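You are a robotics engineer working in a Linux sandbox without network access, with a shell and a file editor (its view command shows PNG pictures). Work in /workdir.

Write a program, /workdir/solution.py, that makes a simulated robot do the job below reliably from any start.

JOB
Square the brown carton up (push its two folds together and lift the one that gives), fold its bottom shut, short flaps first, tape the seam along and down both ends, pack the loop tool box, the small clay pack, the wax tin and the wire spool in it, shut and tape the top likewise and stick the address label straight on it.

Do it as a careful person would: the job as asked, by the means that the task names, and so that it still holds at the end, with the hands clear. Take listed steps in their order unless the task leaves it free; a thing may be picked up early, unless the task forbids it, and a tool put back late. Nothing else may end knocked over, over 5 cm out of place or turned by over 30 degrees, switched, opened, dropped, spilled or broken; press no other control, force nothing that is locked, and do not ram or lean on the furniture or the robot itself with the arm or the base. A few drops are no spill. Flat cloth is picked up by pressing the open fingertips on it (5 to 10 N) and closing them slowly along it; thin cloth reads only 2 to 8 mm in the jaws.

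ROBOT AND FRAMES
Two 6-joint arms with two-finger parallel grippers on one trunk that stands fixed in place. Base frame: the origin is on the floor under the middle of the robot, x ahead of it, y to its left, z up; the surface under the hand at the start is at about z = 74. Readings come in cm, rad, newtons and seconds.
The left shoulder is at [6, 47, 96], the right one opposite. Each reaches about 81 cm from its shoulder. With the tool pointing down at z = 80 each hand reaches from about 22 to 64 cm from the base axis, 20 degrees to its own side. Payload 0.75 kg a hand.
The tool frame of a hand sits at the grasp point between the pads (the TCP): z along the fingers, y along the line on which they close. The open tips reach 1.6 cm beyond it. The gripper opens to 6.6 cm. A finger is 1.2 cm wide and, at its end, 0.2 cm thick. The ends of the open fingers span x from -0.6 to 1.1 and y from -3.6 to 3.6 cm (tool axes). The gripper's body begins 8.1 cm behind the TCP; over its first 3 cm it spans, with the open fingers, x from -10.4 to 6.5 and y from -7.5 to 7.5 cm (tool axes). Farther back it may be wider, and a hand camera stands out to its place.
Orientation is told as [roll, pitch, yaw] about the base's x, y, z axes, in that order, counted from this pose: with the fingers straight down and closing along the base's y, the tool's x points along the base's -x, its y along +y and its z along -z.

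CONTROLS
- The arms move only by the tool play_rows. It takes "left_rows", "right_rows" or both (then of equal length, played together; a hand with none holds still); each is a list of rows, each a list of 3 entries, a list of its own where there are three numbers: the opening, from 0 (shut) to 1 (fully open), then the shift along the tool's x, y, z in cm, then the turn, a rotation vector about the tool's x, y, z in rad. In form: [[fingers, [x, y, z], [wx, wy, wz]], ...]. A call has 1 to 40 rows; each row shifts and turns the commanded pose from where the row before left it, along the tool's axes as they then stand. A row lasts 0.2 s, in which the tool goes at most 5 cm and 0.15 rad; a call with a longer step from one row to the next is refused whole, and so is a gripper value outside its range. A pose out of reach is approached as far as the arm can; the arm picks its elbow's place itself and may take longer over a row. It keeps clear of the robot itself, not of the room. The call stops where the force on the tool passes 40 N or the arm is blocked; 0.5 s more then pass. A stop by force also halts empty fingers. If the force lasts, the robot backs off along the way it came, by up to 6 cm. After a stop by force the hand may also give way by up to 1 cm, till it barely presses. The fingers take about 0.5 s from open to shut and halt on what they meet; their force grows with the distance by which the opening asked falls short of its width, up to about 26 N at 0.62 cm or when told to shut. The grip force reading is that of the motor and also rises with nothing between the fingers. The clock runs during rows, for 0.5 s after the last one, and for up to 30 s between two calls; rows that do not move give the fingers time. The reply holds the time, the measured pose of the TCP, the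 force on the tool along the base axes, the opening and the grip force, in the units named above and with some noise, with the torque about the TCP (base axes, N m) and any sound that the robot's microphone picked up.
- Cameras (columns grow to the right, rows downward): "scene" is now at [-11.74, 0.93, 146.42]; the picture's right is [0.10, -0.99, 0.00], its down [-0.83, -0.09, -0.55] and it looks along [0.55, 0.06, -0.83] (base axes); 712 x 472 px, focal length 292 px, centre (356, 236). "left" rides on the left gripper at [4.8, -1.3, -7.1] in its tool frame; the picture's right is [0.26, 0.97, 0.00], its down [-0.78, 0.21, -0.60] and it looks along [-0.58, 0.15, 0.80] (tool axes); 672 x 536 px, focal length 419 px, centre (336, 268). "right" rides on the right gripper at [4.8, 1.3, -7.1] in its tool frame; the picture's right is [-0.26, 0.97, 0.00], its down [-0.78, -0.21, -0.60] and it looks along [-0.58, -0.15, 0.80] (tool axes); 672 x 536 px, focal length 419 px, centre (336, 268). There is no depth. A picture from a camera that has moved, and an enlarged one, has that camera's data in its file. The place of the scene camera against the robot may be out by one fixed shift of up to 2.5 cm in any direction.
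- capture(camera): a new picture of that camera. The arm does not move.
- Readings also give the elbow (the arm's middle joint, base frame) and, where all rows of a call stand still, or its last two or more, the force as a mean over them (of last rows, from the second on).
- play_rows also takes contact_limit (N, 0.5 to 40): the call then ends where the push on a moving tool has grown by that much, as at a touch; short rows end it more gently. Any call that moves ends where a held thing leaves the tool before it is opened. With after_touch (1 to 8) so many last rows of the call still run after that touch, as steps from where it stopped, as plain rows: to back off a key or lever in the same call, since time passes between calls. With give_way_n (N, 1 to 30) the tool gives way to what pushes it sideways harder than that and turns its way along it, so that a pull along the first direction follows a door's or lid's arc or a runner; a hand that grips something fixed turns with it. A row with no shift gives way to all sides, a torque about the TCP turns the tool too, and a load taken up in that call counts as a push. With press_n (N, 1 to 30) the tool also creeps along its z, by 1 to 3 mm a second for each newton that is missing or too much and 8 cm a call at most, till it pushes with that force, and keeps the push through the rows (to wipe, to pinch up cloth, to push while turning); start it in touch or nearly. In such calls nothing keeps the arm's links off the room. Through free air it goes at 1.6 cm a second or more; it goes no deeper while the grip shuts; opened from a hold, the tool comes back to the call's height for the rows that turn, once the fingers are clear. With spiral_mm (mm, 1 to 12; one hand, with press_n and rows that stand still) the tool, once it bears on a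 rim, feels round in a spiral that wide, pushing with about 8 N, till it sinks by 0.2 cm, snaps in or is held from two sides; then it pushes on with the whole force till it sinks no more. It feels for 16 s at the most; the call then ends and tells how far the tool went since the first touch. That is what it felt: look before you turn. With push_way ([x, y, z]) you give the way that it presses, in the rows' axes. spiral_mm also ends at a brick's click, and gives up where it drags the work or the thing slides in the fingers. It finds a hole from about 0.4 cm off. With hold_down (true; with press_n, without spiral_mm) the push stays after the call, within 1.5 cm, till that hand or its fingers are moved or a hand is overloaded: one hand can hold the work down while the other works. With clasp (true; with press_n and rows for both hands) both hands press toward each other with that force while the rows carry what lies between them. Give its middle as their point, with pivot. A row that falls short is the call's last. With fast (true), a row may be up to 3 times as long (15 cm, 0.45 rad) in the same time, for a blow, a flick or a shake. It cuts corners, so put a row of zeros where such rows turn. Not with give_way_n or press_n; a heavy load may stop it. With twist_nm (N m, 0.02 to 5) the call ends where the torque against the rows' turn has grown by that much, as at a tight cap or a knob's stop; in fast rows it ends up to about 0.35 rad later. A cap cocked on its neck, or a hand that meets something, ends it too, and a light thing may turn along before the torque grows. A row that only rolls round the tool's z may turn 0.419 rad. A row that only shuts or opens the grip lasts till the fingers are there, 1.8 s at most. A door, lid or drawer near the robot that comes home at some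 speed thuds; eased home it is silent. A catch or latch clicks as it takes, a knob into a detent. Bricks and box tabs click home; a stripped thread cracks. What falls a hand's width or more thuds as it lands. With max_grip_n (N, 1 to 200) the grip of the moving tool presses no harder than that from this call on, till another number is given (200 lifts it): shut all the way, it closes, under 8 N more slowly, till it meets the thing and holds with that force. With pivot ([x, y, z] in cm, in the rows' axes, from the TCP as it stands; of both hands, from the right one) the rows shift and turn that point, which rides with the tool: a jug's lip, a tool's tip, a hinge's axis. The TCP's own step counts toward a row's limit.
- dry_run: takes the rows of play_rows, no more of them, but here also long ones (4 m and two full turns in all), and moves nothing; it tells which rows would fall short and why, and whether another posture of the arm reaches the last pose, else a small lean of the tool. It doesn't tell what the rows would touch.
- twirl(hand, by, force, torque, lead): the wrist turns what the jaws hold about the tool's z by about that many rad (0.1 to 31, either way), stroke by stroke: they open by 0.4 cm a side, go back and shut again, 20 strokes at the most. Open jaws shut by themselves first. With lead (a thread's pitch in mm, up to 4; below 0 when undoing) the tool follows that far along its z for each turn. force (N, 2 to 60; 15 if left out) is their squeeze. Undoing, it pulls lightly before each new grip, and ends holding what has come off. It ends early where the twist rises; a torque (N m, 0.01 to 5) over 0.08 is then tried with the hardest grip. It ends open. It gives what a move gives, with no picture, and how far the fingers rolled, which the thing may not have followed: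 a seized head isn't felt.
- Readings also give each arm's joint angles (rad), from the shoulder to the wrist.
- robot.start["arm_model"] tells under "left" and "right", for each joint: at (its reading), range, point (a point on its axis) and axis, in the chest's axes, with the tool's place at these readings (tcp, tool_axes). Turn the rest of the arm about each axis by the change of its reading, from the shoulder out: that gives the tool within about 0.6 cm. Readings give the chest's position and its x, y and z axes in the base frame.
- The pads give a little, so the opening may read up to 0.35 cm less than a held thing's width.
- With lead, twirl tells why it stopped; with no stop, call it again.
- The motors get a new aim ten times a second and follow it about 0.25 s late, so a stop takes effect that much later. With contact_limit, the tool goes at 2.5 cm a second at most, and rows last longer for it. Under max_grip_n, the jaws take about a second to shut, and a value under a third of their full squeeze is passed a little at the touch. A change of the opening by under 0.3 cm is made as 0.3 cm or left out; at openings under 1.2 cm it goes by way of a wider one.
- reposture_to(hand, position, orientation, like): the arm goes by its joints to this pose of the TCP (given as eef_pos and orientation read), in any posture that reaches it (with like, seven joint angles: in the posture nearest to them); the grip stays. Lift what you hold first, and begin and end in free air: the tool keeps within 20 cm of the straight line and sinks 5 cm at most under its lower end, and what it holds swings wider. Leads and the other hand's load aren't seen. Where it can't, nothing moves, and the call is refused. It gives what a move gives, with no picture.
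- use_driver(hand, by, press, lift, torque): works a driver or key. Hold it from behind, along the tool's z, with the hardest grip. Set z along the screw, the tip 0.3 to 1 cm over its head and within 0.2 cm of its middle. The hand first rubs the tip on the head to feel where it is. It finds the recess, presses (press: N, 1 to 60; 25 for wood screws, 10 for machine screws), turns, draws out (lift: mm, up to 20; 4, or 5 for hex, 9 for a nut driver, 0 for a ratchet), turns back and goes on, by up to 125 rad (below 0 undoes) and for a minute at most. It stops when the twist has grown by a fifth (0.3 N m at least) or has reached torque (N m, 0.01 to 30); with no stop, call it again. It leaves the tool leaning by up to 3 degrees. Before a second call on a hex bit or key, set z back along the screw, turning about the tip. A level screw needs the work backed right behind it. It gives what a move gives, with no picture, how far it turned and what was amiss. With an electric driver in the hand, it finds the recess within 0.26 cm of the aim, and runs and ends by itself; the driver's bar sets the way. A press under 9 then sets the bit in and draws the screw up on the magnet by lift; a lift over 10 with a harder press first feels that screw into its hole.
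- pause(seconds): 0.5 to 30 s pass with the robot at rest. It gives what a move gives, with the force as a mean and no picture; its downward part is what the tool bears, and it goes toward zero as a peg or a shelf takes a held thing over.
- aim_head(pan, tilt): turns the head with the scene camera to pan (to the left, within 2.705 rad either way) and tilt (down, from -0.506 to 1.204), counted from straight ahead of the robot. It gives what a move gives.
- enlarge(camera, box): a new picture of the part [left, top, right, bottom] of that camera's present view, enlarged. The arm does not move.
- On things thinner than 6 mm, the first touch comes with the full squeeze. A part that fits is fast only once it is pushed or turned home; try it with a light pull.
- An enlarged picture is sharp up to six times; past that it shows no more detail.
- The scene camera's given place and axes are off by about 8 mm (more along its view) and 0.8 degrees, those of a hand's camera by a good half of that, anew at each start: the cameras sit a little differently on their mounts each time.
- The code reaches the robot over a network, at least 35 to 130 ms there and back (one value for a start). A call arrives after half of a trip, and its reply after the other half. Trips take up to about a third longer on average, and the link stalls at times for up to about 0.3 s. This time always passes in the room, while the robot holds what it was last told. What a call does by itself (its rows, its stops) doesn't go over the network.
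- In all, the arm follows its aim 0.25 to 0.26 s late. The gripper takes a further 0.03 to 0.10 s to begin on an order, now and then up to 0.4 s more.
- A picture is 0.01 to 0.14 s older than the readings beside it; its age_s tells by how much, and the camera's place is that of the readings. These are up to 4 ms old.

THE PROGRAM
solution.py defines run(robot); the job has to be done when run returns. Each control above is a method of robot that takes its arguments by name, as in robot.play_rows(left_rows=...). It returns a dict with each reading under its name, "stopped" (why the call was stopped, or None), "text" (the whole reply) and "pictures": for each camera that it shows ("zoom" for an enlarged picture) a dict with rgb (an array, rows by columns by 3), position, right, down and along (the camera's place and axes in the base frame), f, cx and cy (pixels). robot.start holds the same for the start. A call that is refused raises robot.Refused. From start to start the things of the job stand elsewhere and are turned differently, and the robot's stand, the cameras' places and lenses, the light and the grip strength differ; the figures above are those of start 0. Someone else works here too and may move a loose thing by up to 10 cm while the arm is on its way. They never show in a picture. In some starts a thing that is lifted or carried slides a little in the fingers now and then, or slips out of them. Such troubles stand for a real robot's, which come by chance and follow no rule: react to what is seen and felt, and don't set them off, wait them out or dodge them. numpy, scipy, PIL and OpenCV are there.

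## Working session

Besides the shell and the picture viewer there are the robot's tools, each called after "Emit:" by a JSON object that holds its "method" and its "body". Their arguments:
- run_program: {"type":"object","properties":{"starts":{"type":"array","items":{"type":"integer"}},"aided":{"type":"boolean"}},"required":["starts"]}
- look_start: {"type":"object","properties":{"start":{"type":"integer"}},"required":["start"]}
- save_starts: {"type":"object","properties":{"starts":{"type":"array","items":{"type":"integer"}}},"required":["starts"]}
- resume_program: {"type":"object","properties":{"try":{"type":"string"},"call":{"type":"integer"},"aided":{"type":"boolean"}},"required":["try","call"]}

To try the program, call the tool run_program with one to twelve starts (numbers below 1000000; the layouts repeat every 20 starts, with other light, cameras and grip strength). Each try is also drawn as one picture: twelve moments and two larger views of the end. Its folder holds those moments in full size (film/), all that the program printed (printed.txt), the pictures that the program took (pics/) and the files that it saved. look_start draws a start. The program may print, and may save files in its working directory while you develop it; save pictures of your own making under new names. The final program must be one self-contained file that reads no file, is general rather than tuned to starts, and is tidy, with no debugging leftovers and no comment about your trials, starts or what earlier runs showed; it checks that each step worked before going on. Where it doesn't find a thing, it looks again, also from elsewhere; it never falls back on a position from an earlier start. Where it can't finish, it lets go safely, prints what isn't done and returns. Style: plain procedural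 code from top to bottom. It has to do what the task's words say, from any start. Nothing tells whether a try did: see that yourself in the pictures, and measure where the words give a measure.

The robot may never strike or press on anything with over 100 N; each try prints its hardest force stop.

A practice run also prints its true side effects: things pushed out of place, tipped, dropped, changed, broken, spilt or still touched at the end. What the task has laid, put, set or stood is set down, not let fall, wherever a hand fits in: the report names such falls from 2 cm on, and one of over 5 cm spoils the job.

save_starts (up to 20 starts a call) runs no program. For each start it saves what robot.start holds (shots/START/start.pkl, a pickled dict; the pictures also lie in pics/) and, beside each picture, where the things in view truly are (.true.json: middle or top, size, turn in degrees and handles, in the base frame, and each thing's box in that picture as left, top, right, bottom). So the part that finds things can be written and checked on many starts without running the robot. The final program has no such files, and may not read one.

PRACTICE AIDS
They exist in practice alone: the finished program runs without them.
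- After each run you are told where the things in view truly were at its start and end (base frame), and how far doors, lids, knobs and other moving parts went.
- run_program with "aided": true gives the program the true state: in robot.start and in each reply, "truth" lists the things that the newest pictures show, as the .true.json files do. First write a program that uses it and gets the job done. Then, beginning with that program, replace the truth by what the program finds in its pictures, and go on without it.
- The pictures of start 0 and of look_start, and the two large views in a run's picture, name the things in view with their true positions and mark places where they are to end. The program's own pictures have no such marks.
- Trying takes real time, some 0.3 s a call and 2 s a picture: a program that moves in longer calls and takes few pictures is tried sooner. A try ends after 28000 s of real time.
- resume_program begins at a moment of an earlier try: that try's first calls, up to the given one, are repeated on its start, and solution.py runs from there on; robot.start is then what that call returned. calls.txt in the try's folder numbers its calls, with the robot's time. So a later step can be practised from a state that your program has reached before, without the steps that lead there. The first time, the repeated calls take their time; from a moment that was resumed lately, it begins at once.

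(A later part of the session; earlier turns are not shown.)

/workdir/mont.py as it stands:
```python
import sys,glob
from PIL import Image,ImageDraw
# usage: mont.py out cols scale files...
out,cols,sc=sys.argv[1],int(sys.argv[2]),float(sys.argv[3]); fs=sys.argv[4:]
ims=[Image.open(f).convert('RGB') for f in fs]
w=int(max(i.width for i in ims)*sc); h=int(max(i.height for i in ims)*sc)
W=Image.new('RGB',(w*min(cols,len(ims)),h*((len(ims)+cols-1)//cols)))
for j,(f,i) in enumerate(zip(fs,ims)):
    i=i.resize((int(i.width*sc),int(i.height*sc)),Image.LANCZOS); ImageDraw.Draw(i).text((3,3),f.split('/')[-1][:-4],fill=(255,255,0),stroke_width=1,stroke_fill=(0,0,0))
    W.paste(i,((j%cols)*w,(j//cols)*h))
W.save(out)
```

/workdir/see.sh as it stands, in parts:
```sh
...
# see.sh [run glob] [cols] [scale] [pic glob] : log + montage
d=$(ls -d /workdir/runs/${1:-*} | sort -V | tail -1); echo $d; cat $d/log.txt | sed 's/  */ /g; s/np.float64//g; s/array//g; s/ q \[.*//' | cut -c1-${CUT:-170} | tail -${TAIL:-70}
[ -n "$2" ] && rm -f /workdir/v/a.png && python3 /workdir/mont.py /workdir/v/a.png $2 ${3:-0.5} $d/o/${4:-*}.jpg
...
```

```bash
cd /workdir; sed -n 470,660p dev/job.py; cat dev/hooks.py
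```

```text
def return_gun(robot):
    move(robot, 'right', *gun_rising(S['gun home'], S['slid'])[-1])
    sense_gun(robot, 9)
    *path, _ = gun_rising(S['gun home'], S['slid'])
    move(robot, 'right', *path[-1])
    S['right'].update(load=None, contact=TIP)
    play(robot, {'right': path[::-1]})
    hold('right', None)
    grip(robot, 'right', 0.8, 3)
    shift(robot, 'right', 12 * UP)


def roller_pose(box, along, height, lean, ahead=0, down=0, twist=0):
    """The pose that puts the roller's axis at a place measured from the seam's right end, and its push ahead and down.

    Twist is the angle by which the hand is turned ahead of the gun, whose handle levers the jaws open under load
    and swings a little away from the robot."""
    c, u, w = box
    R, roller = axes(w, x=np.array(cos_sin(lean)) @ [UP, u]), S['slant'] @ S['right']['contact']
    point = c + (along - SEAM / 2) * u + (height + 0.2) * UP - abs(twist) / 30 * w
    return point - R @ roller, R @ rz(twist) @ S['slant'], 0, ahead * u - down * UP


def sense_gun(robot, limit=4):
    """Sees how the gun has swung and slid in the jaws. The hand makes up for only a part of the swing, to keep within reach."""
    seen = handle_in_hand(take(robot, 'right'))
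    if seen is not None:
        DEBUG(robot, 'note', 'slant', *seen, width('right') * 100)
        slant, off = np.clip(seen[0], -5, 15), np.clip(seen[1] - HANDLE_END, (-5, 0, -0.8), (2.5, 0, 0.8))
        S.update(slant=ry(np.clip(8, slant, slant + 5)), slid=-off[0])
        S['right']['contact'] = ry(-slant) @ (ROLLER + off)
    if abs(S['slid']) > limit:
        raise Mishap('the tape gun has slid in the jaws')


def pried():
    return np.clip(35 * (width('right') - 2.21), 0, 22)


def roller_place(box, twist):
    """Where the roller is: along the seam, beside it and above it."""
    (c, u, w), (p, R) = box, pose('right')
    roller = p + R @ S['slant'].T @ rz(-twist) @ S['slant'] @ S['right']['contact']
    return np.array([u, w, UP]) @ (roller - c) + vec(SEAM / 2, 0, -0.2)


def roll_on(robot, box, keys, count=5):
    """Leads the roller from key to key, offset by what the soft arm has been straying."""
    drift = S['drift'] @ [box[1], box[2], UP]
    play(robot, {'right': [(p + drift, *more) for p, *more in (roller_pose(box, *key) for key in through(keys, count))]})


def steer(robot, box, keys):
    """Leads the roller through the air, taking up its straying at each key."""
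    for a, b in zip(keys, keys[1:]):
        roll_on(robot, box, [a, b])
        S['drift'] = np.clip(S['drift'] + 0.7 * (vec(b[0], 0, b[1]) - roller_place(box, 0)), -2.5, 2.5)
    DEBUG(robot, 'tape', vec(*b))


def roll(robot, box, start, end):
    """Rolls the pressed gun along the seam in short pieces that are steered by the readings."""
    stops = np.linspace(start, end, 1 + int(np.ceil((end - start) / 2.5)))
    for piece in zip(stops, stops[1:]):
        roll_on(robot, box, [(along, 1.25, 7, 0, 13, pried()) for along in piece])
        error = vec(piece[1], 0) - roller_place(box, pried())[:2]
        S['drift'][:2] = np.clip(S['drift'][:2] + 0.6 * error, -1.5, 1.5)
        if error[0] > 3.5:
            raise Mishap('the roller has snagged')
    DEBUG(robot, 'tape', vec(end, 1.25, 7))


def hold_seam(robot, box):
    """Holds both long flaps down with the open left hand, one finger on each."""
    c, u, w = box
    R = leaning(ABEAM, 45, -ABEAM)
    path = [at(c + 6 * u + (5.3 * cos + 0.6) * UP, R, min(1, (HALF_WIDTH - 5.3 * sin - 0.2) / 3.3))
            for cos, sin in map(cos_sin, np.linspace(40, 90, 10))]
    approach(robot, 'left', *path[0], 3 * UP)
    play(robot, {'left': [(*point, -k * 0.8 * UP) for k, point in enumerate(path)]})
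    press(robot, 'left', -HOLD * UP)
    if pose('left')[0][2] > path[-1][0][2] + 1.2:
        raise Mishap('the long flaps do not go down')


def hold_far_flap(robot, box):
    """Bears on the carton with the left hand, beside the seam."""
    c, u, w = box
    side = np.array(cos_sin(55)) @ [w, u]
    approach(robot, 'left', *at(c + 6.2 * w + 9.2 * u + 1.8 * UP, leaning(side, 64, side)), 0.25, 7 * UP + 3 * u)
    shift(robot, 'left', -1.0 * UP, step=0.5)
    press(robot, 'left', -12 * UP)


def lift_left_hand(robot, way):
    press(robot, 'left', 0 * UP)
    shift(robot, 'left', 8.5 * UP + way)


def tape_right_wall(robot, box, twist):
    """Lays tape up the right wall, from below its place, and leaves the wall at the top."""
    steer(robot, box, [(-3.2, -5, -32), (-2.25, -4.7, -32), (-1.55, -4.7, -32)])
    S['drift'][0] = 0
    roll_on(robot, box, [(-1.55, -4.7, -32, 0, 0, 0), (-1.25, -5, -32, 6, 0, 0.8 * twist), (-1.25, -4.6, -32, 6, 0, twist),
                         (-1.25, -2.3, -32, 6, 0, twist), (-1.25, 0, -32, 6, 0, twist), (-1.25, 4.2, -32, 3, 0, 0.8 * twist)], 4)
    DEBUG(robot, 'tape', 'wall')
    S['drift'][2] = 0
    roll_on(robot, box, [(-1.25, 4.2, -32, 3, 0, 0.8 * twist), (0, 4.2, -32, 0, 0, pried() / 2), (2.5, 4.2, -12, 0, 0, 0)])


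def start_seam(robot, box, wall_too):
    """Begins at the right wall, or over it; then sets the roller down on the seam."""
    beside_wall = (-3.2, -5, -32) if wall_too else (-3.2, 4.2, -20)
    move(robot, 'right', *roller_pose(box, *beside_wall)[:2])
    sense_gun(robot, 1.7)
    move(robot, 'right', *roller_pose(box, *beside_wall)[:2])
    settle(robot, 'right')
    S['drift'], S['right']['trim'] = np.zeros(3), np.zeros(6)
    if wall_too:
        tape_right_wall(robot, box, 14 + S['attempt'])
    move(robot, 'right', *roller_pose(box, 2.5, 4.2, 7)[:2], step=1)
    sense_gun(robot)
    roll_on(robot, box, [(2.5, 4.2, 7, 0, 0, 0), (2, 3, 7, 0, 0, pried()), (2, 1.25, 7, 0, 13, pried())])
    DEBUG(robot, 'tape', 'down')


def tape_left_wall(robot, box, twist):
    """Takes the tape round the left edge through the air, lays it down the wall and tips the gun back onto its blade."""
    wall, lean, S['drift'][0] = SEAM + 1.25, 55, 0
    roll_on(robot, box, [(SEAM - 0.5, 1.25, 7, 0, 13), (SEAM + 0.3, 2.3, 18, 0, 0)])
    sense_gun(robot)
    roll_on(robot, box, [(SEAM + 0.3, 2.3, 18), (SEAM + 1.5, 1.6, 36)])
    steer(robot, box, [(SEAM + 1.5, 1.6, 36), (wall + 0.9, 0.3, 47), (wall + 0.7, -1.3, lean - 2), (wall + 0.5, -1.7, lean)])
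    press(robot, 'left', -HOLD * UP, 3)
    keys = [(wall + 0.5, -1.7, lean, 0, 0, 0), (wall, -1.4, lean, -5, 0, 0.8 * twist), (wall, -3.2, lean, -5, 0, twist),
            (wall, -5.4, lean, -5, 0, twist)]
    roll_on(robot, box, keys)
    DEBUG(robot, 'tape', 'wall')
    roll_on(robot, box, [keys[-1], (wall + 0.1, -5.4, lean - 6, -3, 0, 0.7 * twist), (wall + 0.3, -5.2, 32, -2, 0, -8)], 8)
    DEBUG(robot, 'tape', 'cut')


def taped_parts(robot):
    """Looks for tape along the seam from the head, and on the left and the right wall from the hands."""
    c, u, w = look_at_carton(robot, NEAR, FAR)
    seen = [shows_tape(close_up(robot, c, 15), c + np.outer(np.linspace(-10, 10, 9), u) + 0.2 * UP, w)]
    for hand in HANDS:
        out = SIDE[hand] * u
        S[hand]['grip'] = 1
        swing(robot, hand, c + 21 * out + 6 * UP, leaning(out, 25, out))
        shot = take(robot, hand)
        seen.append(shows_tape(shot, c + SEAM / 2 * out - np.outer((1.2, 3, 5), UP), w))
        DEBUG(robot, 'picture', shot)
        park(robot, hand)
    return seen


def tape_seam(robot):
    """Runs the gun over the carton, each time a little to another side; done when the tape is seen all the way."""
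    taped = taped_parts(robot) if S['attempt'] else [False] * 3
    if all(taped):
        S['carton'][NEAR:] = 90
        return True
    if not any(tidy_gun(robot) for _ in range(4)):
        return False
    hold_seam(robot, bring_to_station(robot, NEAR, FAR))
    S['carton'][NEAR:] = 90
    box = c, u, w = check_carton(robot)
    c += (0, -0.6, 0.6)[S['attempt'] % 3] * w
    take_gun(robot)
    start_seam(robot, box, not taped[2])
    roll(robot, box, 2, 9)
    c[2] += np.clip(roller_place(box, pried())[2] - 1.2, -1, 1)
    lift_left_hand(robot, 5 * u)
    hold_far_flap(robot, box)
    roll(robot, box, 9, SEAM - 0.5)
    tape_left_wall(robot, box, -17 - S['attempt'])
    lift_gun(robot, box)
    lift_left_hand(robot, w)
    park(robot, 'left')
    return_gun(robot)
    return False


def DEBUG(robot, *a, **k): pass
from dbg import *
import vision,job,front,back
from back import *
N={'loop tool box':'loop tool box','clay pack':'small clay pack','wire spool':'wire spool','wax tin':'wax tin','label':'address label','gun':'red tape gun'}
RB=[None]
def save(shot,tag,draw=lambda im:0):
    name=f'{RB[0].n:04d}_{tag}'.replace(' ','')
    keep({k:v for k,v in shot.items() if k!='colours'},name); im=shot['rgb'][:,:,::-1].copy(); draw(im)
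    os.makedirs('o',exist_ok=True); cv2.imwrite(f'o/{name}.jpg',im)
def DEBUG(robot,tag,*a,**k):
    robot=RB[0]; n=f'[{robot.n}]'
    if tag=='item':
        name,q,shot,*more=a; base=name.replace(' there',''); t=S['things'].get('handle' if base=='gun' else base); tr=T.get(N[base])
        log(n,name,f'{q:.2f}',*[f'{x:.2f}' for x in more],t and vec(*t[:3]).round(1),tr and t and ('err',(vec(*t[:2])-tr['centre'][:2]).round(1),round((t[2]-tr['yaw']+45)%90-45)))
        if 'tool' in shot or q<.6: save(shot,name,lambda im:t and cv2.polylines(im,[cv2.convexHull(project(shot,solid(t,7.5*(base=='label'))).astype(np.int32))],True,(255,255,0)))
    elif tag=='carton':
        s,e,b,shot=a; d={''.join(w[0] for w in m[13:].replace(' flap','').split()):round(t['now']) for m,t in T.items() if 'now' in t and 'carton' in m}
        log(n,'carton',s.round(1),f'{e:.2f} {b:.2f}',' '.join(f'{k}{v}' for k,v in d.items() if k[1]!='w' or k=='lw'))
        save(shot,'carton',lambda im:[cv2.circle(im,(int(u),int(v)),1,(255,255,0),-1) for u,v in carton_edges(shot,carton_panels(s,S.get('stance','lying')))[0]])
    elif tag in('grasp','goal','note'): log(n,tag,*[np.round(x,1) if not isinstance(x,str) else x for x in a])
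    elif tag=='packed': save(a[1],'packed'); log('packed',a[0],round(a[2],3),{n:round(covered(a[1],np.float32(colours(a[1])[v[3]]>.5),[solid((*S['carton'][:3],14,19,0,4),4)])[1],3) for n,v in PACKING.items()},T.get(N[a[0]],{}).get('centre'))
    elif tag=='gun':
        m,shots,fits=a; place,sc,stn=max(fits,key=lambda f:f[1]); p,R=gun_pose(place,stn); tr=T.get('red tape gun')
        log(n,'gun',f'{m:.2f}',stn,place.round(1),'next',round(max([f[1] for f in fits if f[2]!=stn],default=0)/(sc+1e-6),2),*(('err',(p+R@vec(-4.68,1.57,-.6)-tr['centre']).round(1),tr['yaw'],tr.get('tilt')) if tr else ()))
        for shot in shots: save(shot,'gun'+'SH'['tool' in shot],lambda im:[cv2.polylines(im,[cv2.convexHull(np.clip(project(shot,p+part@R.T),-3000,3000).astype(np.int32))],True,(255,255,0)) for part in GUN])
    elif tag=='gunfilm':
        if S.get('gunfilm'): save(close_up(robot,vec(50,-45,TABLE+14),26),'film')
    elif tag=='lay':
        if S.get('gunfilm'):
            log('   lay',pose('right')[0].round(0),'e',(pose('right')[0]-S['right']['aim'][0]).round(1),'F',force('right').round(0),width('right'))
            if 94<S['right']['aim'][0][2]<101: save(close_up(robot,vec(50,-45,TABLE+14),26),'film')
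    elif tag=='picture': save(a[0],'pic')
    elif tag=='label': save(a[0],'lab'); tr=T.get('address label'); k=T.get('brown carton'); log(n,'label true',tr and (tr['centre'],tr['yaw']),k and k['yaw'])
    elif tag=='film': save(close_up(robot,a[0],16),'film'); tr=T.get('address label'); log(n,'film',tr and (tr['centre'],tr['yaw']))
    elif tag=='mishap':
        log(n,'MISHAP',a[0]); st(n+' at',*HANDS); log('where',' < '.join(f'{f.name}:{f.lineno}' for f in traceback.extract_tb(a[0].__traceback__)[:0:-1] if f.name not in('play','send','move','shift','g')))
        if 'overview' in S: save(close_up(robot,vec(40,0,TABLE+8),34),'mishap')
    elif tag=='tape':
        r=roller_place(box_at(S['carton']),0); r=roller_place(box_at(S['carton']),pried()*(-1 if r[0]>15 and r[2]<0 else 1))
        log(n,'tape',a[0] if isinstance(a[0],str) else a[0][:3].round(1),'r',r.round(1),'F',force('right').round(0),'L',force('left').round(0),'w',width('right'),'q',joints('right').round(1),S['read']['right_grasp_force'])
        if S.get('film'):
            c,u,w=box_at(S['carton']); save(take(robot,'right'),'g'); save(close_up(robot,c+r[0]*u-11*u+4*UP,16),'t'); g=T.get('red tape gun'); k=T.get('brown carton inside')
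            if g and k: log('   true gun',(np.array([u,w,UP])@(vec(*g['centre'])-c)+vec(11.35,0,0)).round(1),g['yaw'],'carton',(np.array([u,w,UP])@(vec(*k['top'])-c)).round(1),k['yaw'],'roll',(np.array([u,w,UP])@(pose('right')[0]+pose('right')[1]@SLANT.T@ROLL-c)+vec(11.35,0,0)).round(1),'handle',g.get('handles') and (np.array([u,w,UP])@(vec(*g['handles'][0])-c)+vec(11.35,0,0)).round(1),'tilt',g.get('tilt'),'tcp',(np.array([u,w,UP])@(pose('right')[0]-c)+vec(11.35,0,0)).round(1))

    elif tag=='width': log('width',width(a[0])) if abs(width(a[0])-.3)>.12 else 0
    elif k.get('quiet'): pass
    else: st(f'{n} {tag}',*a) if a else None
vision.DEBUG=job.DEBUG=front.DEBUG=back.DEBUG=DEBUG
def drive(robot,steps=None,until=99,count=99,**more):
    steps=steps or STEPS; first_step=0
    if robot.start.get('time_s',1)!=0:
        cks=[(int(k),pickle.load(open(f'/workdir/runs/{src}/ck_{k}.pkl','rb'))) for src,k,*_ in map(str.split,open('/workdir/resume.txt').read().strip().split('\n'))]
        k,(n,state,t,tt)=min(cks,key=lambda c:abs(c[1][1]['read']['time_s']-robot.start['time_s'])); first_step=k+1
        robot=Counter(robot,n); S.clear(); S.update(state,heard=[]); T.update(t); TT.update(tt)
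    else:
        robot=Counter(robot); begin(robot); T.update({t['name']:t for t in robot.start.get('truth',[])}); TT.update(T)
        S['variant']=int(robot.start['left_eef_pos'][0]*100)%2
    RB[0]=robot; S.update(more); until=min(until,first_step+count-1)
    try:
        for k,step in list(enumerate(steps))[first_step:until+1]:
            S['step']=k; ok=persist(robot,*step)
            pickle.dump((robot.n,S,T,TT),open(f'ck_{k}.pkl','wb')); pickle.dump(REC,open('rec.pkl','wb'))
            log('==','done' if ok else 'FAILED',k,step[0],'tries',S['attempt']+1,'call',robot.n,'t',S['read']['time_s'],*(('gun',TT['red tape gun']['centre'][:2],TT['red tape gun']['yaw']) if k in(1,7,17) and 'red tape gun' in TT else ()))
            if not ok: print('FAILED',step[0]); break
    except Exception:
        log(traceback.format_exc()); print('EXC',traceback.format_exc()[-300:])
def drop(robot):
    rng=np.random.default_rng(int(S['read']['time_s']*10)); take_gun(robot); box=box_at(S['carton'])
    if rng.random()<.7:
        path=line(S['right']['aim'],roller_pose(box,*[(-8,7,-8),(-5,-5,-32)][rng.integers(2)])[:2]); play(robot,{'right':path[:rng.integers(1,len(path)+1)]})
    hold('right',None); grip(robot,'right',1,4); recover(robot); log('dropped'); return True
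DROP=('drop',drop,2)
```

```bash
cd /workdir; cat dev/back.py
```

```text
from front import *


# ---------------------------------------------------------------- packing
# For each item: how far beside the seam it goes, on what height it stands, the tool's tilt toward the middle and its colour in there.

PACKING = {'loop tool box': (3.2, 0, 14, 'green'), 'clay pack': (-3.2, 0, -14, 'pale'),
           'wire spool': (3, 2.6, 10, 'blue'), 'wax tin': (-3.2, 3.3, -10, 'red')}


def spread_flaps(robot):
    """Bends the long flaps so far outward that the hand fits between them."""
    look_at_carton(robot, *ALL_FLAPS)
    bend_long_flaps(robot, packing_station(), 4, -55)
    for hand in HANDS:
        let_go(robot, hand)
    look_at_carton(robot, *ALL_FLAPS)
    return S['carton'][[NEAR, FAR]].max() < -12


def put_in(robot, name, box):
    """Sets a held item down in the middle of the carton, where the short flaps will not sweep."""
    (c, u, w), (aside, level, tilt, _), (offset, facing) = box, PACKING[name], in_hand(vec(0, 0, 0), *USUAL)

    def holding(along, height, share):
        R = turn(-np.radians(tilt * share) * u) @ axes(UP, x=u)
        floor = TABLE + 0.9 + level + share * ITEMS[name][0][1] / 2 * abs(cos_sin(tilt)[1])
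        return vec(*c[:2], floor + height * (17.5 - level)) + along * u + aside * share * w + R @ (offset - TABLE * UP), R @ facing

    shift(robot, 'left', 10 * UP)
    path = [holding(*key) for key in through([(20, 1, 0), (10, 1, 0), (3, 1, 0), (0.5, 0.6, 0.3), (0, 0.35, 0.9), (0, 0.12, 1)], 4)]
    swing(robot, 'left', *holding(22, 1, 0))
    play(robot, {'left': path})
    settle(robot, 'left')
    DEBUG(robot, 'over', 'left', quiet=True)
    move(robot, 'left', *holding(0, 0, 1), step=0.5)
    DEBUG(robot, 'down', 'left')
    release(robot, name)
    withdraw(robot, 'left', 3, 0)
    play(robot, {'left': path[-6:3:-1]})


def over_carton(along):
    c, u, _ = box_at(S['carton'])
    return at(c + along * u + 10.5 * UP, leaning(u, 14, u))


def is_packed(robot, name):
    """Looks into the carton from the left hand for a fair patch of an item's colour."""
    move(robot, 'left', *over_carton(7.5))
    shot = take(robot, 'left')
    inside = solid((*S['carton'][:3], WIDTH - 1, LENGTH - 3, 0, 4), 4)
    share = covered(shot, np.float32(colours(shot)[PACKING[name][3]] > 0.5), [inside])[1]
    DEBUG(robot, 'packed', name, shot, share)
    if share > 0.025:
        del S['things'][name]
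    return share > 0.025


def pack(robot, name):
    box = look_at_carton(robot, *ALL_FLAPS)
    if not find_item(close_up(robot, vec(*item_place(name)[:2], TABLE + 2), 19), name, item_place(name), 13):
        swing(robot, 'left', *over_carton(22))
        if is_packed(robot, name):
            return True
        park(robot, 'left')
    if best_grasp(name, item_place(name), [USUAL])[0] < 0:
        shift_item(robot, name)
        return False
    pick(robot, name, [USUAL])
    put_in(robot, name, box)
    return is_packed(robot, name)


# ---------------------------------------------------------------- the label

def on_label(point, yaw, pitch, skew):
    """The pose with the jaws flat on a point of the label, which runs on toward yaw and down by pitch."""
    return at(point, rz(yaw) @ ry(pitch) @ rz(skew) @ axes([1, 0, 0], y=-UP))


def at_label(skew, back=0, up=0, ahead=0):
    """The pose for pinching the label's free end, with the hand skewed in its plane; or so far off it."""
    place = S['things']['label'][:3]
    point = vec(1.2 + skew / 130 - LABEL[0] / 2 + ahead, 0, LABEL[3] + up) - back * rz(skew)[:, 0]
    return on_label(placed(point, place), place[2], 14, skew)


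def label_skew():
    """The least skew at which the hand comes to the label clear of all else."""
    def merit(skew):
        path = [at_label(skew), at_label(skew, 3, 0.5), at_label(skew, 4, 4.5), at_label(skew, 0, 11, 2)]
        room = min(clearance(hull(*point, 0.35), others('label', 'feeder')) for point in path)
        return min(room, 30 * ease('left', path, -1), 3) + skew / 100

    DEBUG(None, 'note', 'skews', [merit(skew) for skew in range(0, -46, -15)])
    return max(range(0, -46, -15), key=merit)


def take_label(robot):
    """Pinches the label's free end and peels it off upward."""
    look_for_label(robot)
    S['skew'] = skew = label_skew()
    rebend(robot, 'left', *at_label(skew, 6, 17), -1)
    S['left']['grip'] = 1
    move(robot, 'left', *at_label(skew, 7, 11))
    known = S['things']['label'][:2]
    seen = spot_label(take(robot, 'left'), known, 12, LABEL[3], 0.15)
    if seen is None or np.linalg.norm(seen[:2] - known) > 2:
        raise Mishap('the label is not where it was')
    approach(robot, 'left', *at_label(skew, 3, 0.5), 0.35, 4 * UP)
    move(robot, 'left', *at_label(skew), step=0.5)
    settle(robot, 'left')
    DEBUG(robot, 'at', 'left')
    hold('left', 'label')
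    grip(robot, 'left', 0, 4)
    move(robot, 'left', *at_label(skew, 0, 6.6, 1.8), step=0.4)
    shift(robot, 'left', 5 * UP, step=0.7)
    DEBUG(robot, 'off', 'left')


def label_on_carton(robot, height=0):
    """The place at which the head sees the label on the carton, or so high over it; or None."""
    c = box_at(S['carton'])[0] + height * UP
    shot = close_up(robot, c, 16)
    DEBUG(robot, 'label', shot)
    return spot_label(shot, c, 7, c[2] + 0.2 - TABLE)


def wiping(middle, along, height, gap, push):
    u = box_at(S['carton'])[1]
    return *at(middle + along * u + height * UP, leaning(-u, 35, u)), max(AJAR, gap / 6.6), -push * UP


def lay_label(robot):
    """Lowers the label till its free end lies on the carton, pins that with the right hand, lets the other end go and dabs it down."""
    (c, u, w), skew = box_at(S['carton']), S['skew']
    middle = c - 3.1 * w - skew / 25 * u + 0.2 * UP

    def holding(along, height, pitch):
        return on_label(middle + along * u + height * UP, S['carton'][YAW] - 90, pitch * (1 - skew / 53), skew)

    swing(robot, 'left', *holding(10, 10, 8))
    move(robot, 'left', *holding(3.4, 6, 8))
    settle(robot, 'left')
    if label_on_carton(robot, 4) is None:
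        hold('left', None)
        raise Mishap('the label is not in the left hand')
    play(robot, {'left': [holding(*key) for key in through([(3.4, 6, 8), (3.4, 3.6, 8), (3.9, 2.2, 12), (4.2, 1.3, 16)], 6)]})
    approach(robot, 'right', *wiping(middle, -4.2, 1.5, 0, 0)[:3], 7 * UP - 2 * u)
    keys = [(-4.2, 1.5, 0, 0), (-4.2, 0.3, 0, 0), (-4.2, 0.3, 0, 7)]
    play(robot, {'right': [wiping(middle, *key) for key in through(keys)]})
    DEBUG(robot, 'pinned', *HANDS)
    hold('left', None)
    play(robot, {'left': [(*holding(*key), 0.2) for key in through([(4.2, 1.9, 16), (4.2, 1.9, 16), (7.5, 2.2, 16), (11, 6, 20)], 6)]})
    move(robot, 'left', *holding(16, 18, 10))
    park(robot, 'left')
    keys = keys[:0:-1]
    for along in (-1.5, 1.5):
        keys += [(along - 1.5, 2, 0, 0), (along, 1.2, 0, 0), (along, 0.3, 0, 4), (along, 0.3, 0, 0)]
    play(robot, {'right': [wiping(middle, *key) for key in through(keys + [(1.5, 7, 0, 0)])]})


def put_label_on(robot):
    bring_to_station(robot)
    if label_on_carton(robot) is None:
        S['things']['carton'] = (*S['carton'][:3], WIDTH + 1, LENGTH + 1, 0, WALL + 0.5)
        take_label(robot)
        lay_label(robot)
        park(robot, *HANDS)
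    return label_on_carton(robot) is not None


def rub_label_down(robot):
    """With the carton held, wipes along the label's middle and its edges; then checks that it lies straight."""
    box = look_at_carton(robot)
    place = label_on_carton(robot)
    if place is None:
        return False
    middle, keys = vec(*place[:2], box[0][2] + 0.2), [(5, 2.5, 0, 0)]
    hold_far_flap(robot, box)
    approach(robot, 'right', *wiping(middle, *keys[0])[:3], 7 * UP - 2 * box[1])
    for gap in (0, 4.6):
        keys += [(5, 2.5, gap, 0), (5, 0.3, gap, 0), *[(along, 0.3, gap, 7) for along in (5, 2, -1.5, -5)], (-5, 0.3, gap, 0), (-5, 2.5, gap, 0)]
    play(robot, {'right': [wiping(middle, *key) for key in through(keys)]})
    withdraw(robot, 'right', 6, 5)
    lift_left_hand(robot, box[2])
    look_at_carton(robot)
    place = label_on_carton(robot)
    return place is not None and abs((place[YAW] - S['carton'][YAW]) % 180 - 90) < 8


# ---------------------------------------------------------------- the job

def put_down(robot, hand):
    held = S[hand]['holds']
    if held == 'tape gun':
        lift_gun(robot, box_at(S['carton']))
        return_gun(robot)
    elif held == "gun's handle":
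        lay_gun(robot)
    elif held == 'label':
        shift(robot, hand, 8 * UP)
        lay_label(robot)
    elif held in ITEMS:
        set_down(robot, held, *S['grasp'], 20)


def get_clear(robot, hand):
    hold(hand, None)
    grip(robot, hand, max(0.6, min(1, (width(hand) + 1) / 6.6)), 3, max_grip_n=200)
    if pose(hand)[0][2] < 104:
        withdraw(robot, hand, 5, 1)
        shift(robot, hand, max(0, 102 - S[hand]['aim'][0][2]) * UP)
    park(robot, hand)


def recover(robot):
    """Puts down what the hands hold and takes them clear, the right one first."""
    for hand, action in product(HANDS[::-1], (put_down, get_clear)):
        for _ in range(3):
            for each in HANDS:
                anchor(robot, each)
                rest(each)
            with suppress(Mishap, robot.Refused):
                action(robot, hand)
                break


def persist(robot, what, step, tries):
    """Repeats a step till its check passes."""
    for S['attempt'] in range(tries):
        try:
            if step(robot):
                return True
        except (Mishap, robot.Refused) as trouble:
            print(f'While trying to {what}: {trouble}')
            DEBUG(robot, 'mishap', trouble)
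            recover(robot)
    return False


def shutting(end):
    return [(f"fold the {end}'s short flaps", fold_short_flaps, 3), (f"fold the {end}'s long flaps", fold_long_flaps, 3),
            (f'tape the {end}', tape_seam, 7)]


TIDY = ('leave the tape gun lying in its place', tidy_gun, 7)
STEPS = [('calibrate on the flat carton', get_bearings, 6), ('find the things', survey, 2), ('make room', make_room, 12),
         ('square the carton up', square_up, 9), ('stand it up', stand_up, 3), *shutting('bottom'), TIDY, ('turn it over', turn_over, 6),
         ('spread its long flaps', spread_flaps, 3), *[(f'pack the {name}', partial(pack, name=name), 6) for name in PACKING],
         *shutting('top'), ('put the label on', put_label_on, 4), ('rub it down, straight', rub_label_down, 2), TIDY]


def run(robot):
    begin(robot)
    for k, step in enumerate(STEPS):
        if not persist(robot, *step):
            print('Not done:', '; '.join(what for what, _, _ in STEPS[k:]))
            return
    print('The carton is packed, taped and labelled.')
```

```bash
cd /workdir; for s in 3 7 9; do echo "=== $s"; sed -n '/== done 4/,$p' runs/126_start$s/log.txt | sed 's/  */ /g' | sed -n '1,/^\[2[4-6].\] gun/p' | grep -vE "carton|film" | cut -c1-160 | tail -14; ls runs/126_start$s/o | grep -E "film|gun" | head -14 | tr '\n' ' '; done; grep -n "def find_gun" -A60 dev/vision.py | head -90; grep -n "^GUN" -B2 -A12 dev/vision.py | head -60
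```

```text
=== 3
== done 4 stand it up tries 1 call 181 t 368.6
[184] gun 0.86 0 [ 52.1 -46.5 5.6] next 0.0 err [-0.1 0.4 -0. ] 5.0 0
dropped
== done 5 drop tries 1 call 208 t 410.1
[215] gun 0.90 2 [ 50.8 -45.8 69. ] next 0.83 err [ 0. 0.1 -0.1] 69.0 90
[215] note replace 6 1 15 -35 0.4
[219] gripped r tip [ 45.5 -59.5 74.8] e [-0.1 -0. -0. ] er [-0. 0. 0.] F [0. 1. 5.] w 3.36 q [-0.2 0.6 1.8 -0.4 0.8 2. ]
 lay [ 55. -51. 100.] e [-0. 0.2 -0.5] F [ 3. -0. -1.] 3.36
 lay [ 48. -47. 98.] e [-0.2 0.1 -0.8] F [ 7. 0. -4.] 3.36
 lay [ 43. -44. 95.] e [-0.3 -0. -0.8] F [ 6. 1. -4.] 3.36
 lay [ 40. -43. 92.] e [-0.3 -0.1 -0.4] F [ 1. -1. -1.] 3.36
[241] gun 0.47 2 [ 48. -45. -70.1] next 0.61 err [ 0.8 -0.6 -0.1] -71.0 90
0078_gunH.jpg 0078_gunS.jpg 0184_gunH.jpg 0215_gunH.jpg 0215_gunS.jpg 0224_film.jpg 0226_film.jpg 0228_film.jpg 0230_film.jpg 0241_gunH.jpg 0241_gunS.jpg 0251_film.jpg 0253_film.jpg 0255_film.jpg === 7
== done 4 stand it up tries 1 call 195 t 386.6
[198] gun 0.89 0 [ 47.4 -42.4 4.1] next 0.0 err [ 0.1 -0.4 -0. ] 5.0 0
 [208] TEXT ['heard: thud']
dropped
== done 5 drop tries 1 call 222 t 426.6
[229] gun 0.89 2 [ 45. -40.4 91.5] next 0.78 err [ 0.5 -0.4 -0.1] 92.0 90
[229] note replace 6 1 15 -35 0.4
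[233] gripped r tip [ 45.5 -55. 74.8] e [ 0. 0.1 -0. ] er [-0. -0. 0.] F [-0. -0. 5.] w 3.35 q [-0.1 0.5 1.9 -0.4 0.7 1.8]
 lay [ 50. -47. 100.] e [-0. 0.1 -0.4] F [ 1. -0. -2.] 3.38
 lay [ 43. -43. 98.] e [-0.2 0. -0.7] F [ 5. 1. -3.] 3.38
 lay [ 38. -40. 95.] e [-0.2 0. -0.4] F [ 4. 3. -5.] 3.38
 lay [ 36. -38. 92.] e [-0.2 -0.1 -0.3] F [ 0. -1. -2.] 3.38
[255] gun 0.00 2 [ 45.5 -39.4 -79.5] next 0.5 err [ 0.8 -0. -0.1] -77.0 90
0076_gunH.jpg 0076_gunS.jpg 0198_gunH.jpg 0229_gunH.jpg 0229_gunS.jpg 0238_film.jpg 0240_film.jpg 0242_film.jpg 0244_film.jpg 0255_gunH.jpg 0255_gunS.jpg 0259_gunH.jpg 0259_gunS.jpg 0271_gunH.jpg === 9
== done 4 stand it up tries 1 call 193 t 388.7
[196] gun 0.95 0 [ 47.2 -42. 4.9] next 0.0 err [ 0. -0.1 -0. ] 5.0 0
dropped
== done 5 drop tries 1 call 218 t 427.8
[225] gun 0.91 2 [ 43.1 -40.4 103.1] next 0.79 err [ 0.4 0.1 -0.1] 103.0 90
[225] note replace 2.5 -1 -15 35 0.7
[229] gripped r tip [ 45.8 -51.1 76.1] e [ 0. 0.1 -0. ] er [-0. -0. 0.] F [-2. -1. 5.] w 3.38 q [-0.2 0.6 1.8 0.3 0.9 -2.2]
 lay [ 53. -40. 97.] e [-0.3 0.1 -0.5] F [ 1. -0. -2.] 3.36
 lay [ 47. -45. 94.] e [-0.2 -0.1 -1. ] F [ 7. -1. -6.] 3.36
 lay [ 44. -48. 92.] e [-0.1 -0.1 -0.6] F [ 6. -2. -6.] 3.36
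 lay [ 42. -50. 90.] e [-0.2 -0. -0.4] F [ 0. 0. -2.] 3.36
[250] gun 0.64 4 [ 47.5 -41.4 -178.5] next 0.96 err [ 6.9 0.3 -0.7] 2.0 90
0076_gunH.jpg 0076_gunS.jpg 0196_gunH.jpg 0225_gunH.jpg 0225_gunS.jpg 0234_film.jpg 0236_film.jpg 0238_film.jpg 0250_gunH.jpg 0250_gunS.jpg 0274_gunH.jpg 0274_gunS.jpg 0298_gunH.jpg 0298_gunS.jpg 445:def find_gun(shots, centre, radius, stances=range(len(GUN_STANCES)), yaws=range(-180, 180, 12)):
446-    """Fits the gun's orange roll and red handle to some pictures, as far as its plate does not hide them."""
447-    def shown(place, stance, parts=slice(2)):
448-        p, R = gun_pose(place, stance)
449-        solids = [p + part @ R.T for part in GUN]
450-        return np.array([covered(shot, orange, solids[parts], solids[2:] if (shot['pose'][0] - p) @ R[:, 2] > 2.3 else ())
451-                         for shot, orange in zip(shots, oranges)])
452-
453-    def fit(stance):
454-        def score(place):
455-            return shown(place, stance)[:, 0] @ pixels * (0.97 if stance else 1)
456-
457-        guesses = sorted(roll + list(product((-4, 0, 4), (-4, 0, 4), yaws)), key=score)[-3:]
458-        return [(*climb(score, guess, vec(2, 2, 6), 4), stance) for guess in guesses]
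459-
460-    roll, oranges = spot_roll(shots[0], centre, radius), [in_sight(shot, 'orange', ()) for shot in shots]
461-    pixels = [np.sum((roll + TABLE * UP - shot['pose'][0]) ** 2) / shot['f'] ** 2 for shot in shots]
462-    fits = [found for stance in stances for found in fit(stance)]
463-    place, _, stance = max(fits, key=lambda found: found[1])
464-    match = min(shown(place, stance, slice(k, k + 1))[:, 1].max() for k in (0, 1))
465-    if match > 0.25:
466-        S['gun'], S['gun stance'] = place, stance
467-        S['things'].update(roll=(*place, *ROLL_SIZE[:3], 10.5 if stance > 1 else 5.3), handle=(*beyond(place, -12.55, -2.7), 12.5, 2, 0, 4.4))
468-    DEBUG(None, 'gun', match, shots, fits)
469-    return match > 0.25
470-
471-
472-def handle_in_hand(shot):
473-    """From the outline of the held gun's red handle: its slant in the jaws, and the place of its near face's lower end."""
474-    r, g, b = np.moveaxis(cv2.GaussianBlur(shot['rgb'].astype(float), (0, 0), 0.8), 2, 0)
475-    red, rows, (p, R), sides = r - 2 * g + b, np.arange(160), shot['tool'], []
476-    _, labels, stats, _ = cv2.connectedComponentsWithStats(np.uint8(red > 0.25 * r + 5)[rows])
477-    if stats[1:, cv2.CC_STAT_AREA].max(initial=0) < 8000:
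478-        return None
479-    handle = labels == 1 + stats[1:, cv2.CC_STAT_AREA].argmax()
480-    for side, columns in ((1, handle.argmax(1)), (-1, red.shape[1] - 1 - handle[:, ::-1].argmax(1))):
481-        near = np.clip(columns[:, None] - side * np.arange(-3, 16), 1, red.shape[1] - 2)
482-        rise = np.maximum(side * (red[rows[:, None], near + 1] - red[rows[:, None], near - 1]), 0.01) ** 8
483-        sides.append(theilslopes((near * rise).sum(1) / rise.sum(1), rows, method='joint')[:2])
484-    rows = np.arange(160, len(red))
485-    middle = np.polyval(np.mean(sides, 0), rows)
486-    last = np.append(map_coordinates(red - 0.45 * r, [rows, middle], order=1)[:-1] < 0, True).argmax()
487-    facing, lens = R.T @ axes(shot['along'], x=shot['right']), R.T @ (shot['position'] - p)
488-
489-    def ray(column, row):
490-        return facing @ vec(column - shot['cx'], row - shot['cy'], shot['f'])
491-
492-    planes = [unit(np.cross(ray(start, 0), ray(start + 100 * slope, 100))) for slope, start in sides]
493-    along, between, end = np.cross(*planes), planes[0] - planes[1], ray(middle[last], rows[last])
494-    slant = np.degrees(np.arctan(along[2] / along[0]))
495-    return slant, ry(slant) @ (lens + 2.3 * end / abs(end @ between))
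496-
497-
498-# ---------------------------------------------------------------- the opened carton
499-# Its state is its place, its skew and the angles of the four upper flaps, counted inward from upright.
500-
501-HALF_LENGTH, HALF_WIDTH = 11.15, 7.65
502-X, Y, YAW, SKEW, NEAR, FAR, LEFT_END, RIGHT_END = range(8)
503-RIM = np.array([(1, t, 1, 0) for t in np.linspace(-0.9, 0.9, 7)] + [(t, 1, 0, 1) for t in np.linspace(-0.94, 0.94, 18)])
504-RIM = np.vstack([RIM, -RIM])
505-
429-
430-ROLL, ROLL_SIZE = vec(-8.6, 2.6, -0.6), (10.5, 10.5, 5.25, 5.3)
431:GUN = (prism(ROLL[:2] + 5.25 * CIRCLE, -3, 1.8), prism(vec(3.95, -0.1) + CORNERS * vec(6.25, 1), -2.1, 0.9),
432-       prism([(-0.8, -1.5), (-0.8, 4.2), (-11.5, 4.2), (-19.7, -2.5), (-18.5, -4)], 2.1, 2.3))
433:GUN_STANCES = (DOWN, DOWN @ rx(180), *(DOWN @ rx(90) @ rz(angle) for angle in (21, -56, 174)))
434-
435-
436-def gun_pose(place, stance=0):
437-    R = rz(place[2]) @ GUN_STANCES[stance]
438-    return vec(*(place[:2] - R[:2] @ ROLL), TABLE - (np.vstack(GUN) @ R[2]).min()), R
439-
440-
441-def spot_roll(shot, centre, radius):
442-    return spot(shot, in_sight(shot, 'orange', ()), ROLL_SIZE, TABLE + 4, centre, radius)[1] * vec(1, 1, 0)
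443-
444-
445-def find_gun(shots, centre, radius, stances=range(len(GUN_STANCES)), yaws=range(-180, 180, 12)):
```

```bash
cd /workdir; python3 mont.py v/a.png 4 0.55 runs/126_start3/o/0224_film.jpg runs/126_start3/o/0226_film.jpg runs/126_start3/o/0228_film.jpg runs/126_start3/o/0230_film.jpg runs/126_start3/o/0241_gunS.jpg runs/126_start3/o/0241_gunH.jpg runs/126_start3/o/0267_gunS.jpg runs/126_start3/o/0267_gunH.jpg runs/126_start9/o/0236_film.jpg runs/126_start9/o/0238_film.jpg runs/126_start9/o/0250_gunS.jpg runs/126_start9/o/0250_gunH.jpg
```

```text
(no output)
```

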